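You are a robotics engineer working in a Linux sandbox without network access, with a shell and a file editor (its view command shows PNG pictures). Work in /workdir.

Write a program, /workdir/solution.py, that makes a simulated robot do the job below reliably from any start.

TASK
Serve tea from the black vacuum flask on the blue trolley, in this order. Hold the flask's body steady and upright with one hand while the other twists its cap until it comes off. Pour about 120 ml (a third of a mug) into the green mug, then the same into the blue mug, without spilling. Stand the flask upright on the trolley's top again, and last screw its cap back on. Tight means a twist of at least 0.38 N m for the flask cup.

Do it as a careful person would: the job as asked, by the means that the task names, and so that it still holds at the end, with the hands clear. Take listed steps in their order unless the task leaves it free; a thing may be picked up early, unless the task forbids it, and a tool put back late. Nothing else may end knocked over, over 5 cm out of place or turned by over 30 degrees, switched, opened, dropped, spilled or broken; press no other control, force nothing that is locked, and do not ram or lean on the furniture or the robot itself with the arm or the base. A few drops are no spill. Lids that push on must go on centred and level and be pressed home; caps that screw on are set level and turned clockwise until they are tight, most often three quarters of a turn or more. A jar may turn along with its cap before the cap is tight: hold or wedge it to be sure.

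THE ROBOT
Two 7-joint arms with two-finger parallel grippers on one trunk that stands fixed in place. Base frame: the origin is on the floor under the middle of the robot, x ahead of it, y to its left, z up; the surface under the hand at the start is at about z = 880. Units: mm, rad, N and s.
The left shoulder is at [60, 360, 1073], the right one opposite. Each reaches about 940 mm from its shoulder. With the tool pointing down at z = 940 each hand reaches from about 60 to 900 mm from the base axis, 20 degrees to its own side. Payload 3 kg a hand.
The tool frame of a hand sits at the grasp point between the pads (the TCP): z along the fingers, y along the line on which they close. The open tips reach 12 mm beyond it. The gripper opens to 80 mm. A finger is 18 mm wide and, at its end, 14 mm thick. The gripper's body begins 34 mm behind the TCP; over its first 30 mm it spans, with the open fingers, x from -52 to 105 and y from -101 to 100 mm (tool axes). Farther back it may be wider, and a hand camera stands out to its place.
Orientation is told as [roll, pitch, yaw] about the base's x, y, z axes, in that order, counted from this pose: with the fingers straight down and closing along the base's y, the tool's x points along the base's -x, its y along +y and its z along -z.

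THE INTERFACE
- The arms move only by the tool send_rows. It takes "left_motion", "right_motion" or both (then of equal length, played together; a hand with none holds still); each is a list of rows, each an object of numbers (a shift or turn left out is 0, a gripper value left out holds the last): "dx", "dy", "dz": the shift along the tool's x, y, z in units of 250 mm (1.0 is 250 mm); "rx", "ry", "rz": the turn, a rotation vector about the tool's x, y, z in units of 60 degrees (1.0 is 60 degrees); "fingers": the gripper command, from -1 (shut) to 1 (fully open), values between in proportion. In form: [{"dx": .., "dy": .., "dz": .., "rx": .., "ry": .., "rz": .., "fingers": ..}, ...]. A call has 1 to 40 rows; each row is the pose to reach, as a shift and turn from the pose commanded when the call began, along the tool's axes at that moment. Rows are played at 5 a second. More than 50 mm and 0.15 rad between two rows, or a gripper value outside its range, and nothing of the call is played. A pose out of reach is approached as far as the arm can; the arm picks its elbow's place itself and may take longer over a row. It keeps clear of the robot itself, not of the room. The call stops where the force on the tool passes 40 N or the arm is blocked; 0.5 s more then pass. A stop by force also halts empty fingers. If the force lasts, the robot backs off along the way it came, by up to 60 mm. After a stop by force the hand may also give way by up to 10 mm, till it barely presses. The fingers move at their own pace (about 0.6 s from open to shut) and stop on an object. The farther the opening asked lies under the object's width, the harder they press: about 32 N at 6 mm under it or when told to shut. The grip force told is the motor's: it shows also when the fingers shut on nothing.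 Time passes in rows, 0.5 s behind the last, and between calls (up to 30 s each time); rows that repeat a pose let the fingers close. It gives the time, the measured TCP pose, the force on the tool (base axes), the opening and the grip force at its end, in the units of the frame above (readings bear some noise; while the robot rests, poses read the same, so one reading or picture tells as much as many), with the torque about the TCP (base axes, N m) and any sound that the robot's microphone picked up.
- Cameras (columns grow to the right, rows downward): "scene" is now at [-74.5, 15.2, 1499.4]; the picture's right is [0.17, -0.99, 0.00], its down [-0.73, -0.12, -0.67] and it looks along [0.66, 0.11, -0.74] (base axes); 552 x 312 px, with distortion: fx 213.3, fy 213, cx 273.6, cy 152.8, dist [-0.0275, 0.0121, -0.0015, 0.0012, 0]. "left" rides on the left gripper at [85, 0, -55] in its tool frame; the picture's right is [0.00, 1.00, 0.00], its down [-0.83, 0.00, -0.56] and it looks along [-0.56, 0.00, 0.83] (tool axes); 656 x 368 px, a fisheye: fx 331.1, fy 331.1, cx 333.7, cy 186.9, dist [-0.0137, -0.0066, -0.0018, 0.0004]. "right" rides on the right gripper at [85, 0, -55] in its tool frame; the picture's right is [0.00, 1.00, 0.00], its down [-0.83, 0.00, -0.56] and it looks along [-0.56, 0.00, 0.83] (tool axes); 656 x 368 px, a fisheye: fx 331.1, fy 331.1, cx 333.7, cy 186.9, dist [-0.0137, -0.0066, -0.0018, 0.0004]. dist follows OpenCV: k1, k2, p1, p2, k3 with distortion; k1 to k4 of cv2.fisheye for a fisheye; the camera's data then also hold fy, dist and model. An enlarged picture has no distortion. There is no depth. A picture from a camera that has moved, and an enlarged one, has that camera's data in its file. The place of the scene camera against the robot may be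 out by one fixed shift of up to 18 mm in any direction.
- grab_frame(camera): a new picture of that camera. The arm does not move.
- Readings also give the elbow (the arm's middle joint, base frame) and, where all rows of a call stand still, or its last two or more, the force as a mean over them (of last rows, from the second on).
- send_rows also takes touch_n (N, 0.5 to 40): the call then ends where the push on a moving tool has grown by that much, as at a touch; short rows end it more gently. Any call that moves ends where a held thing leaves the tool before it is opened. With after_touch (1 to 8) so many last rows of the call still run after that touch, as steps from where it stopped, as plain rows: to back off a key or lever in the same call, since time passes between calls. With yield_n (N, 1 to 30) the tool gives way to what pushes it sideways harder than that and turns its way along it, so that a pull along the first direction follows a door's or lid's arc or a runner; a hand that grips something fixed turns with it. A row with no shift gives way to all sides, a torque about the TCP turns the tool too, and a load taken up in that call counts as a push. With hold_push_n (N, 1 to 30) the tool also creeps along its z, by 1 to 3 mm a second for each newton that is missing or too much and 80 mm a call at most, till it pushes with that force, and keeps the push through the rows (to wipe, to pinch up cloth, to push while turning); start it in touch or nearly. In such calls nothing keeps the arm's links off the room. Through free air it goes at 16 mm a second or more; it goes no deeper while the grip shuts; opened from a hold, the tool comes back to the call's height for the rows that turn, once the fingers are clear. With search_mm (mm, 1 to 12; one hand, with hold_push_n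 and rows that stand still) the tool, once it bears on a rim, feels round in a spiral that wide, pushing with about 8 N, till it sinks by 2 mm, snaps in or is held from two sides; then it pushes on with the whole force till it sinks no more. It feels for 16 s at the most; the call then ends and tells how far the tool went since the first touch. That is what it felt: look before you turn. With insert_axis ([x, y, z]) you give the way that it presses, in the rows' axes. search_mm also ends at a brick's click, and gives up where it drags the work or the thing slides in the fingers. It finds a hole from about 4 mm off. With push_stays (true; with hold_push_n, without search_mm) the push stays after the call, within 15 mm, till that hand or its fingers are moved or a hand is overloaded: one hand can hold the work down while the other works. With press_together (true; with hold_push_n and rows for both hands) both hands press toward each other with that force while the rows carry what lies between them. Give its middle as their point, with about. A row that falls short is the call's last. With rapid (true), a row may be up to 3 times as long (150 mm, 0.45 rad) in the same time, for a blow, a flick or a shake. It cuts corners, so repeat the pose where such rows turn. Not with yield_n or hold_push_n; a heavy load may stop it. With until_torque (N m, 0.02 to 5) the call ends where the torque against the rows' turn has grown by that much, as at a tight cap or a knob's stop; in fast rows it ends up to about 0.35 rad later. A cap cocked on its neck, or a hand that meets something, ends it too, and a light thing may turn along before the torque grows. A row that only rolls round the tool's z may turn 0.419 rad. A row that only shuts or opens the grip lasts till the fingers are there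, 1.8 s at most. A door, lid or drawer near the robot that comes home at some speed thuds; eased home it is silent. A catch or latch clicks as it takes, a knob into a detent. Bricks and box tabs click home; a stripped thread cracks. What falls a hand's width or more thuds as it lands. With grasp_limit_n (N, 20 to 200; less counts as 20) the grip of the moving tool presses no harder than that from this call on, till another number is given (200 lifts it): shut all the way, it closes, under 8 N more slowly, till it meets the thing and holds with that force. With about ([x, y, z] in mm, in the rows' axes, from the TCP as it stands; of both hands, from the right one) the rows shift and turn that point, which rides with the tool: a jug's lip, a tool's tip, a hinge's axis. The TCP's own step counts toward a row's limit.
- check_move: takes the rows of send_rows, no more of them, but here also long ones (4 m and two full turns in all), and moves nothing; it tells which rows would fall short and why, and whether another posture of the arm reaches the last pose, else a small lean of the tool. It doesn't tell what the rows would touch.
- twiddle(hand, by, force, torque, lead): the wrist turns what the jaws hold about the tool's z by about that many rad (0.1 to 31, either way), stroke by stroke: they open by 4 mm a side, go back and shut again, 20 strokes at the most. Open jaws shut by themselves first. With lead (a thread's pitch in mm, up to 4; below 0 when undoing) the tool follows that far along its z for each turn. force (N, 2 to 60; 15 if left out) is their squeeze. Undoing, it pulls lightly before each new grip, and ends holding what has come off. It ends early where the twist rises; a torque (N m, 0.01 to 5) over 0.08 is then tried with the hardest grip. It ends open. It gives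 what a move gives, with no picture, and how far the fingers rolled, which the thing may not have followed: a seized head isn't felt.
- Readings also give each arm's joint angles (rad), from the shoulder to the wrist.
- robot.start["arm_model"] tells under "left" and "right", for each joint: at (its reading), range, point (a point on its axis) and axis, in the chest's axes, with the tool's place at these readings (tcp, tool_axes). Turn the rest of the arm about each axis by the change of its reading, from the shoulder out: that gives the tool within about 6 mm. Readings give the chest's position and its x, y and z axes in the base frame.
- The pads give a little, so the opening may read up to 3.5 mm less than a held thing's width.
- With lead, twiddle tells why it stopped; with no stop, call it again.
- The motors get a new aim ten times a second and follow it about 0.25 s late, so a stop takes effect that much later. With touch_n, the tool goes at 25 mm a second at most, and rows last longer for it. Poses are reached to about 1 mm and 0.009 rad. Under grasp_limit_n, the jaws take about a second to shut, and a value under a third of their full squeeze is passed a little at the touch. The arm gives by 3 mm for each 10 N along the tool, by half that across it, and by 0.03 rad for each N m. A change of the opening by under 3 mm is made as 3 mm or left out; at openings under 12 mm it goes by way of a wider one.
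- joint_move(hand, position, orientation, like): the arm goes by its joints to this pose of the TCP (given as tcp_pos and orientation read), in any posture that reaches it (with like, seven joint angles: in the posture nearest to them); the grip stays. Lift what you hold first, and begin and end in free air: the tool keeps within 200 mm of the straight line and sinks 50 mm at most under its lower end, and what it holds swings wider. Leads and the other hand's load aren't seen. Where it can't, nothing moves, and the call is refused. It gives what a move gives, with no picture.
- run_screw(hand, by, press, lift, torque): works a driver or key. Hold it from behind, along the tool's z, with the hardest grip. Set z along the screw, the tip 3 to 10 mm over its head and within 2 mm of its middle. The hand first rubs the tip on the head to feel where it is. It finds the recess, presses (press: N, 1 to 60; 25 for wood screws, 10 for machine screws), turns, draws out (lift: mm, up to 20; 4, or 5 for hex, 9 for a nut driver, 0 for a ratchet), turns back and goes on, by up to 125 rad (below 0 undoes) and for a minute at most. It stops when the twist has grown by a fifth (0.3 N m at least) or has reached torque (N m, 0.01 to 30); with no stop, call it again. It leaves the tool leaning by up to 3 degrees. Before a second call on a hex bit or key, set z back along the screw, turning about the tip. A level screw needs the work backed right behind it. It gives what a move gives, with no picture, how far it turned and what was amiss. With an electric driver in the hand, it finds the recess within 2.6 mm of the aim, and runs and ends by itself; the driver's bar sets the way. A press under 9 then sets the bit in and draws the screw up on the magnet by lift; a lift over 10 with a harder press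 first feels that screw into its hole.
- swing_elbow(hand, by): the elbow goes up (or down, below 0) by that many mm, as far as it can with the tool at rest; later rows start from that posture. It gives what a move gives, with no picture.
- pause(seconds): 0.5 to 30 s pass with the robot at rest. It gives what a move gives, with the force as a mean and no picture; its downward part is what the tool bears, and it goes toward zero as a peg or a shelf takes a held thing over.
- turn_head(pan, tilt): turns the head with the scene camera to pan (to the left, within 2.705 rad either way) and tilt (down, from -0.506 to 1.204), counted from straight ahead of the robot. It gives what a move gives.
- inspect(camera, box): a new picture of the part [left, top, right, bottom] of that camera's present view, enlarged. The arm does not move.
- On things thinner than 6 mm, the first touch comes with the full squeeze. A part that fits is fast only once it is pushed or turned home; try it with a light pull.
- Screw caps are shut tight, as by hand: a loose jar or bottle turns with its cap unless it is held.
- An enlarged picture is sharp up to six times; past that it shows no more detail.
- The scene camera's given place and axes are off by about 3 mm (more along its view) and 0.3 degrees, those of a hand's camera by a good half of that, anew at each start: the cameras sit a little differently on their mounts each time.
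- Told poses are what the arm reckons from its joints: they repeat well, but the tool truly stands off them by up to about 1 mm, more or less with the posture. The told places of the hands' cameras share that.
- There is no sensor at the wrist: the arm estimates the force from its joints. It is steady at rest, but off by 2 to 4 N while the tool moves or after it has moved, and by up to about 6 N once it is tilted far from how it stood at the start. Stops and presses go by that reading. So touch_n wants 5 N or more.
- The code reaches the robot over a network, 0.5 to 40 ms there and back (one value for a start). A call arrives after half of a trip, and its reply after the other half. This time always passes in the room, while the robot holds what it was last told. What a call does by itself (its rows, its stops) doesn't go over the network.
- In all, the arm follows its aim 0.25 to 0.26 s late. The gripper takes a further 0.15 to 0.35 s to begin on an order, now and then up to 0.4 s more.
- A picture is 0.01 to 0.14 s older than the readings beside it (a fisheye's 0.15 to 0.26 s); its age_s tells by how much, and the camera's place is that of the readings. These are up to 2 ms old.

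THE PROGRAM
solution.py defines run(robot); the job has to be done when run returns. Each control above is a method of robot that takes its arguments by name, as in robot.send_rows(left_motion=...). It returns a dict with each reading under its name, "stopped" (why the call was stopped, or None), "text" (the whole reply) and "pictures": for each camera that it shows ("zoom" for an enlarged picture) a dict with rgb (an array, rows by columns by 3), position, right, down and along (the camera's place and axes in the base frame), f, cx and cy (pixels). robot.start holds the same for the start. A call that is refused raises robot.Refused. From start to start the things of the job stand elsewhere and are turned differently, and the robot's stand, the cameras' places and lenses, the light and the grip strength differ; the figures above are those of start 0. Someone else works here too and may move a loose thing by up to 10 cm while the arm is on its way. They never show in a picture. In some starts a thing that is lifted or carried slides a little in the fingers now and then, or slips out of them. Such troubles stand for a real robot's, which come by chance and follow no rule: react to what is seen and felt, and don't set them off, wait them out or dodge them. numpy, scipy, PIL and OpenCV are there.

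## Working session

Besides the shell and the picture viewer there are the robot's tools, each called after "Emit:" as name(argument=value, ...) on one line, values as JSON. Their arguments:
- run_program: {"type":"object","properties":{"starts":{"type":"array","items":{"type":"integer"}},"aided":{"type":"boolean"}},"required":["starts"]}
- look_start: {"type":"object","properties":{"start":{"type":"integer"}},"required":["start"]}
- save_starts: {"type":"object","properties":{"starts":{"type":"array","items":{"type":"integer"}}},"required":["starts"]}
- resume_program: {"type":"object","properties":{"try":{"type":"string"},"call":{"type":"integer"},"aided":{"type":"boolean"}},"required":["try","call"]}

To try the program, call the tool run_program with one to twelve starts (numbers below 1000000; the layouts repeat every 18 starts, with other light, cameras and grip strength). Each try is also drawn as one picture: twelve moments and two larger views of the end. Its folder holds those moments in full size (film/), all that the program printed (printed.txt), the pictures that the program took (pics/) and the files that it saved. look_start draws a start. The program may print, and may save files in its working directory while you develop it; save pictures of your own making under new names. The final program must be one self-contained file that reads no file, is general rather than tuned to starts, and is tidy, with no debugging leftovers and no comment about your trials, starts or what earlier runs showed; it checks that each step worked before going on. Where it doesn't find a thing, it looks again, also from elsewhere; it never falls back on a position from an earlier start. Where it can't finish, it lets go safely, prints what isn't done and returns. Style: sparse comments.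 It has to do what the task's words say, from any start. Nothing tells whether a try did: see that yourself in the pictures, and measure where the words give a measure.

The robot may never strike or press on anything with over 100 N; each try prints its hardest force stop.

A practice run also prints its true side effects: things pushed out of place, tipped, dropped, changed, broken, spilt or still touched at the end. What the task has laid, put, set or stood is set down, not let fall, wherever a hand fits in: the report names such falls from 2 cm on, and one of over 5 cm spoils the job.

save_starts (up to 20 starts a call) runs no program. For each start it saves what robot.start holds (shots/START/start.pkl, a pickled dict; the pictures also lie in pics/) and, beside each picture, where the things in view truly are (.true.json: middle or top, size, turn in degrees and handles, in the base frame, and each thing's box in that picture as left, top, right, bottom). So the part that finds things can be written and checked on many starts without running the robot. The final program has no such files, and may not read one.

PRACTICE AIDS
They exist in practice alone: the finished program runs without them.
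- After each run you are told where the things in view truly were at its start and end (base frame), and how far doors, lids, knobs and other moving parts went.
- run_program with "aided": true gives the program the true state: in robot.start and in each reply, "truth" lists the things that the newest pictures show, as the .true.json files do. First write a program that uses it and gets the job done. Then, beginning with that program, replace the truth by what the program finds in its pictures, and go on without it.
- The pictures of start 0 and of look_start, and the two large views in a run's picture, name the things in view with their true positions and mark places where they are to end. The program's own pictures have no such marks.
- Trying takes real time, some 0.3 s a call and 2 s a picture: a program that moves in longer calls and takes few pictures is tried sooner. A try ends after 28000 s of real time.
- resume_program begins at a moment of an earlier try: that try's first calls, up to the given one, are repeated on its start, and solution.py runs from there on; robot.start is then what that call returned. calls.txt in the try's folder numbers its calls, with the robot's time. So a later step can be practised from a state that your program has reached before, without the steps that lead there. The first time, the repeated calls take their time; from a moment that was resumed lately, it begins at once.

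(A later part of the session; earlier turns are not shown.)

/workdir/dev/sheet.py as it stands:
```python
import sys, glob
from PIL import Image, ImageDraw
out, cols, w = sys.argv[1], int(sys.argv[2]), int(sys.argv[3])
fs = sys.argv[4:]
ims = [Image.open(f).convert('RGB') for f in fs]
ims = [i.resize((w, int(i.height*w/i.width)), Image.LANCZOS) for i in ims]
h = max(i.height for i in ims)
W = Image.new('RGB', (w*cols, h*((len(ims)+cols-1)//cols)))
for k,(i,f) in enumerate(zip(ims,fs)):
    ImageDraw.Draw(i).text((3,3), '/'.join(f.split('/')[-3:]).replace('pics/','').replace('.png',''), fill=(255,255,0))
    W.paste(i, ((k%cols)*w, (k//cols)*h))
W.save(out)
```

```bash
cd /workdir && sed -n 1283,1400p solution.py; python3 dev/sheet.py /workdir/dev/s056_slips.png 3 520 runs/056_start188/pics/068_left.png runs/056_start188/film/03_*.png runs/056_start188/film/04_*.png runs/056_start211/pics/061_left.png runs/056_start211/pics/069_left.png runs/056_start211/film/03_*.png
```

```text
    def over_cap(self, seat, height):
        """The left hand's pose at a height over the cap's seat, turned as it is now."""
        return seat[0] + height * UP, down_axes(bearing_of(self.pose("left")[1][:, 0]))

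    def grip_on_neck(self, seat, height):
        """Opens the fingers, brings them round the cap on the neck and shuts them; True where the cap is there."""
        if self.read("left", "opening") < 78:
            self.grip("left", False)
        if self.feel("left", self.over_cap(seat, height), 10):
            self.send("left", [{"dz": -6 / 250}])
        self.grip("left", True)
        return self.holds("left")

    def carry_cap(self, way):
        """Moves the cap along a way; False where it has slipped out."""
        self.trolley.things.pop("cap", None)
        self.play("left", through([self.pose("left"), *way], 20, 0.12))
        if self.holds("left") and not close(self.pose("left"), way[-1], 10, 0.1):
            raise Unfinished("the left hand was held up")
        return self.holds("left")

    def cap_has_slid(self, by_sight=True):
        """Whether the fingers have closed in on the cap's rounded crown, or it is seen to hang low."""
        return self.read("left", "opening") < 68.5 or by_sight and cap_hangs_low(self.grab("left"), self.pose("left"))

    def lift_cap(self, rest, height):
        """Lifts the gripped cap off its rest. Where it slides in the fingers it is put back and False is returned."""
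        self.play("left", steps(self.pose("left"), self.over_cap(rest, height), 8, 0.05))
        low = self.cap_has_slid()
        if low and self.holds("left"):
            self.feel("left", self.over_cap(rest, 0), 6)
        return self.holds("left") and not low

    def open_flask(self):
        self.find_trolley()
        self.find_things()
        self.take_flask()
        if not self.neck_in_reach():
            self.stand_flask()
        place = self.place_for_cap() or self.make_room() and self.place_for_cap()
        seat = cap_pose(self.trolley, self.flask()[0][:2])
        self.go("left", raised(seat, OVER_NECK))
        self.go("left", raised(seat, 48), within=1.5)
        if self.feel("left", seat, 10):
            raise Unfinished("the fingers do not pass the cap")
        self.twist_off(seat)
        for _ in range(3):
            if place and self.holds("left"):
                self.lower_cap(place, None)
            if self.holds("left") or self.find_cap() or not self.cap_from_neck():
                break
        self.park_left()

    def twist_off(self, seat):
        """Unscrews the cap, with open fingers round it to begin with, and lifts it clear of the neck."""
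        for stroke in range(8):
            self.roll(WRIST_CLOCKWISE)
            if not self.grip_on_neck(seat, 3 if stroke else 0):
                raise Unfinished("the cap is not between the fingers")
            self.roll(WRIST_CLOCKWISE + 0.3, step=0.05)
            self.roll(WRIST_ANTICLOCKWISE, step=0.3, rise=2.4, until_torque=0.5)
            if not self.holds("right"):
                raise Unfinished("the flask has left the hand")
            before = self.pose("left")[0][2]
            self.send("left", [{"dz": -2.5 / 250}, {"dz": -5 / 250}])
            if self.pose("left")[0][2] - before > 3:
                return self.lift_off_neck(seat)
            self.send("left", [{"dz": 5 / 250}])
            self.grip("left", False)
        raise Unfinished("the cap does not come off")

    def lift_off_neck(self, seat):
        """Lifts the loose cap; where it slips it is taken again, unless it has fallen off the flask."""
        self.cap_loose = True
        for _ in range(4):
            if self.lift_cap(seat, OVER_NECK):
                break
            if not self.grip_on_neck(seat, 4):
                self.grip("left", False)
                self.go("left", self.over_cap(seat, OVER_NECK), mm=15)
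                break
        else:
            self.cap_loose = False
            raise Unfinished("the cap keeps slipping")
        self.roll(WRIST_MIDDLE)

    def cap_from_neck(self):
        """Feels whether the cap has dropped back onto the neck, and if so lifts it off."""
        seat = cap_pose(self.trolley, self.flask()[0][:2])
        self.go("left", raised(seat, OVER_NECK))
        self.lift_off_neck(seat)
        return self.holds("left")

    def place_for_cap(self):
        swept = swept_in_serving(*self.planner("right"), self.hold, self.flask(), self.view_of_pour)
        place = plan_cap_place(*self.planner("left"), self.flask()[0][:2], self.cap_way_from(None),
                               self.right_side(), swept)
        return place and cap_grip(self.trolley, *place)

    def lower_cap(self, place, start):
        """Carries the cap to a place on the top and opens the fingers; False where it has slipped out on the way."""
        there = self.carry_cap(self.cap_way_from(start)(place))
        if there:
            self.feel("left", raised(place, -6), 6)
            self.trolley.things["cap"] = place[0][:2]
        self.grip("left", False)
        return there

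    def leave_top(self):
        """Opens the left hand and lifts it over the flask's height."""
        if self.read("left", "opening") < 78:
            self.grip("left", False)
        p, R = self.pose("left")
        if p[2] < self.trolley.top + 280:
            self.go("left", (np.r_[p[:2], max(p[2] + 45, self.trolley.top + 150)], R), mm=12, within=40)
            self.go("left", aloft(self.trolley, (p, R)), within=40)

    def hover_over_cap(self, must_see):
```

View /workdir/dev/s056_slips.png

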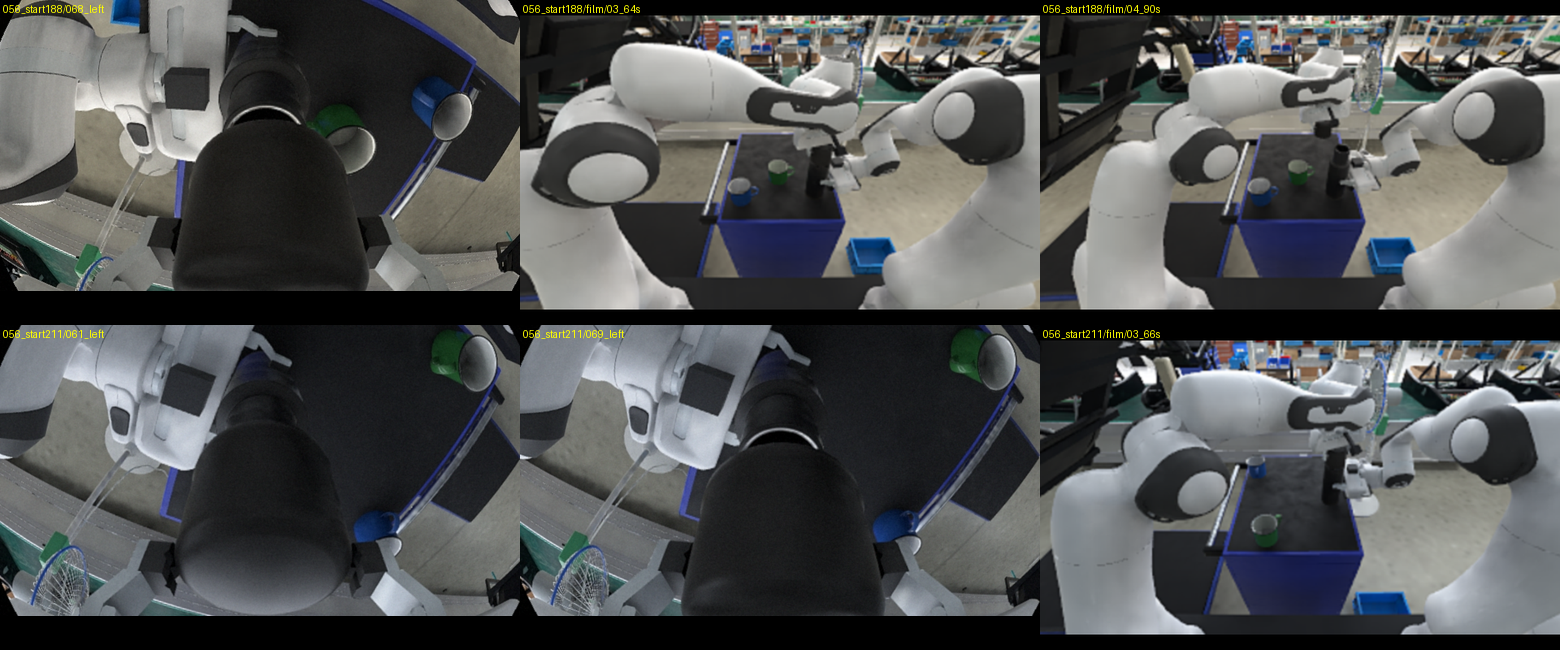

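```bash
cd /workdir && md5sum solution.py runs/055_start192/solution.py runs/056_start216/solution.py && grep -n "^import\|^from" solution.py; grep -n "open(\|imread\|imwrite\|pickle\|truth\|np.load\|np.save" solution.py; echo "--- comments"; grep -n "#" solution.py | cut -c1-170; echo "--- prints"; grep -n "print(" solution.py; sed -n 1,8p solution.py; sed -n 1663,1685p solution.py
```

```text
8a10534cc048c3bff370a42e18bdc1d1  solution.py
8a10534cc048c3bff370a42e18bdc1d1  runs/055_start192/solution.py
8a10534cc048c3bff370a42e18bdc1d1  runs/056_start216/solution.py
2:from copy import copy
3:from functools import partial
4:from itertools import product
6:import cv2
7:import numpy as np
8:from scipy.ndimage import gaussian_filter1d, map_coordinates, maximum_filter
9:from scipy.optimize import least_squares
10:from scipy.spatial import KDTree
11:from scipy.spatial.transform import Rotation
--- comments
13:# Sizes in mm; heights count from a thing's foot.
36:# Geometry. A pose is a position and a matrix whose columns are the axes.
127:# Pictures
419:    # Each edge fixes a plane through the camera that touches the flask; the true pair meets between the pads.
463:    shade = red - 1.5 * blue  # Tea is both redder and darker than the wall; reflections can take either away.
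473:# Models and plans
482:# A chair frame hangs from the hoist, sloping up toward the trolley's left edge; placed from the middle of the top.
484:CAP_SKIN = np.vstack([HAND_SKIN, rings([(CAP_R, 61)], 12)])  # With room for a cap that slides in the fingers.
494:        self.low[3] = 0.45  # The elbow is at full stretch here, well before its stop.
742:            cost += 3 * max(0.0, 0.4 - path[:, 5].min())  # A wrist that goes through straight may stay bent back.
848:# The robot
947:# The job
1024:            return 0.6 * abs(aside - 0.7) if aside < 1.8 else np.inf  # From farther back the flask hides the mug.
1028:    # Finding things
1128:    # Taking, carrying and standing the flask
1281:    # The cap
1496:        # A cap that has slid in the fingers keeps the hand high; only a fresh grip tells how deep it sits.
1540:    # Pouring
1629:    # The end
1671:        except Exception as why:  # Whatever ends a step, the hands still have to let go safely.
--- prints
1518:                print(f"Cap: turned {np.degrees(turned):.0f} degrees, up to {hardest:.2f} N m")
1567:                print(f"The {colour} mug: {amount:.0f} ml")
1672:            print(f"Could not {step}: {why}")
1685:    print("Not done: " + "; ".join(left_undone) if left_undone else "Tea is served.")
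"""Serves tea from the vacuum flask: the right hand holds and pours, the left works the cap and watches the mugs."""
from copy import copy
from functools import partial
from itertools import product

import cv2
import numpy as np
from scipy.ndimage import gaussian_filter1d, map_coordinates, maximum_filter
def run(robot):
    job = TeaService(robot)
    left_undone = ["take the cap off", *(f"pour into the {colour} mug" for colour in COLOURS), "stand the flask",
                   "screw the cap on", "take the right hand away", "take the left hand away"]

    def done(step, action, *args):
        try:
            action(*args)
        except Exception as why:  # Whatever ends a step, the hands still have to let go safely.
            print(f"Could not {step}: {why}")
            return False
        left_undone.remove(step)
        return True

    if done("take the cap off", job.open_flask):
        for colour in COLOURS:
            if not done(f"pour into the {colour} mug", job.fill, colour) and job.levels[-1] < ENOUGH:
                break
        if done("stand the flask", job.stand_flask):
            done("screw the cap on", job.close_flask)
    done("take the left hand away", job.clear_left)
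    done("take the right hand away", job.clear_right)
    print("Not done: " + "; ".join(left_undone) if left_undone else "Tea is served.")
```

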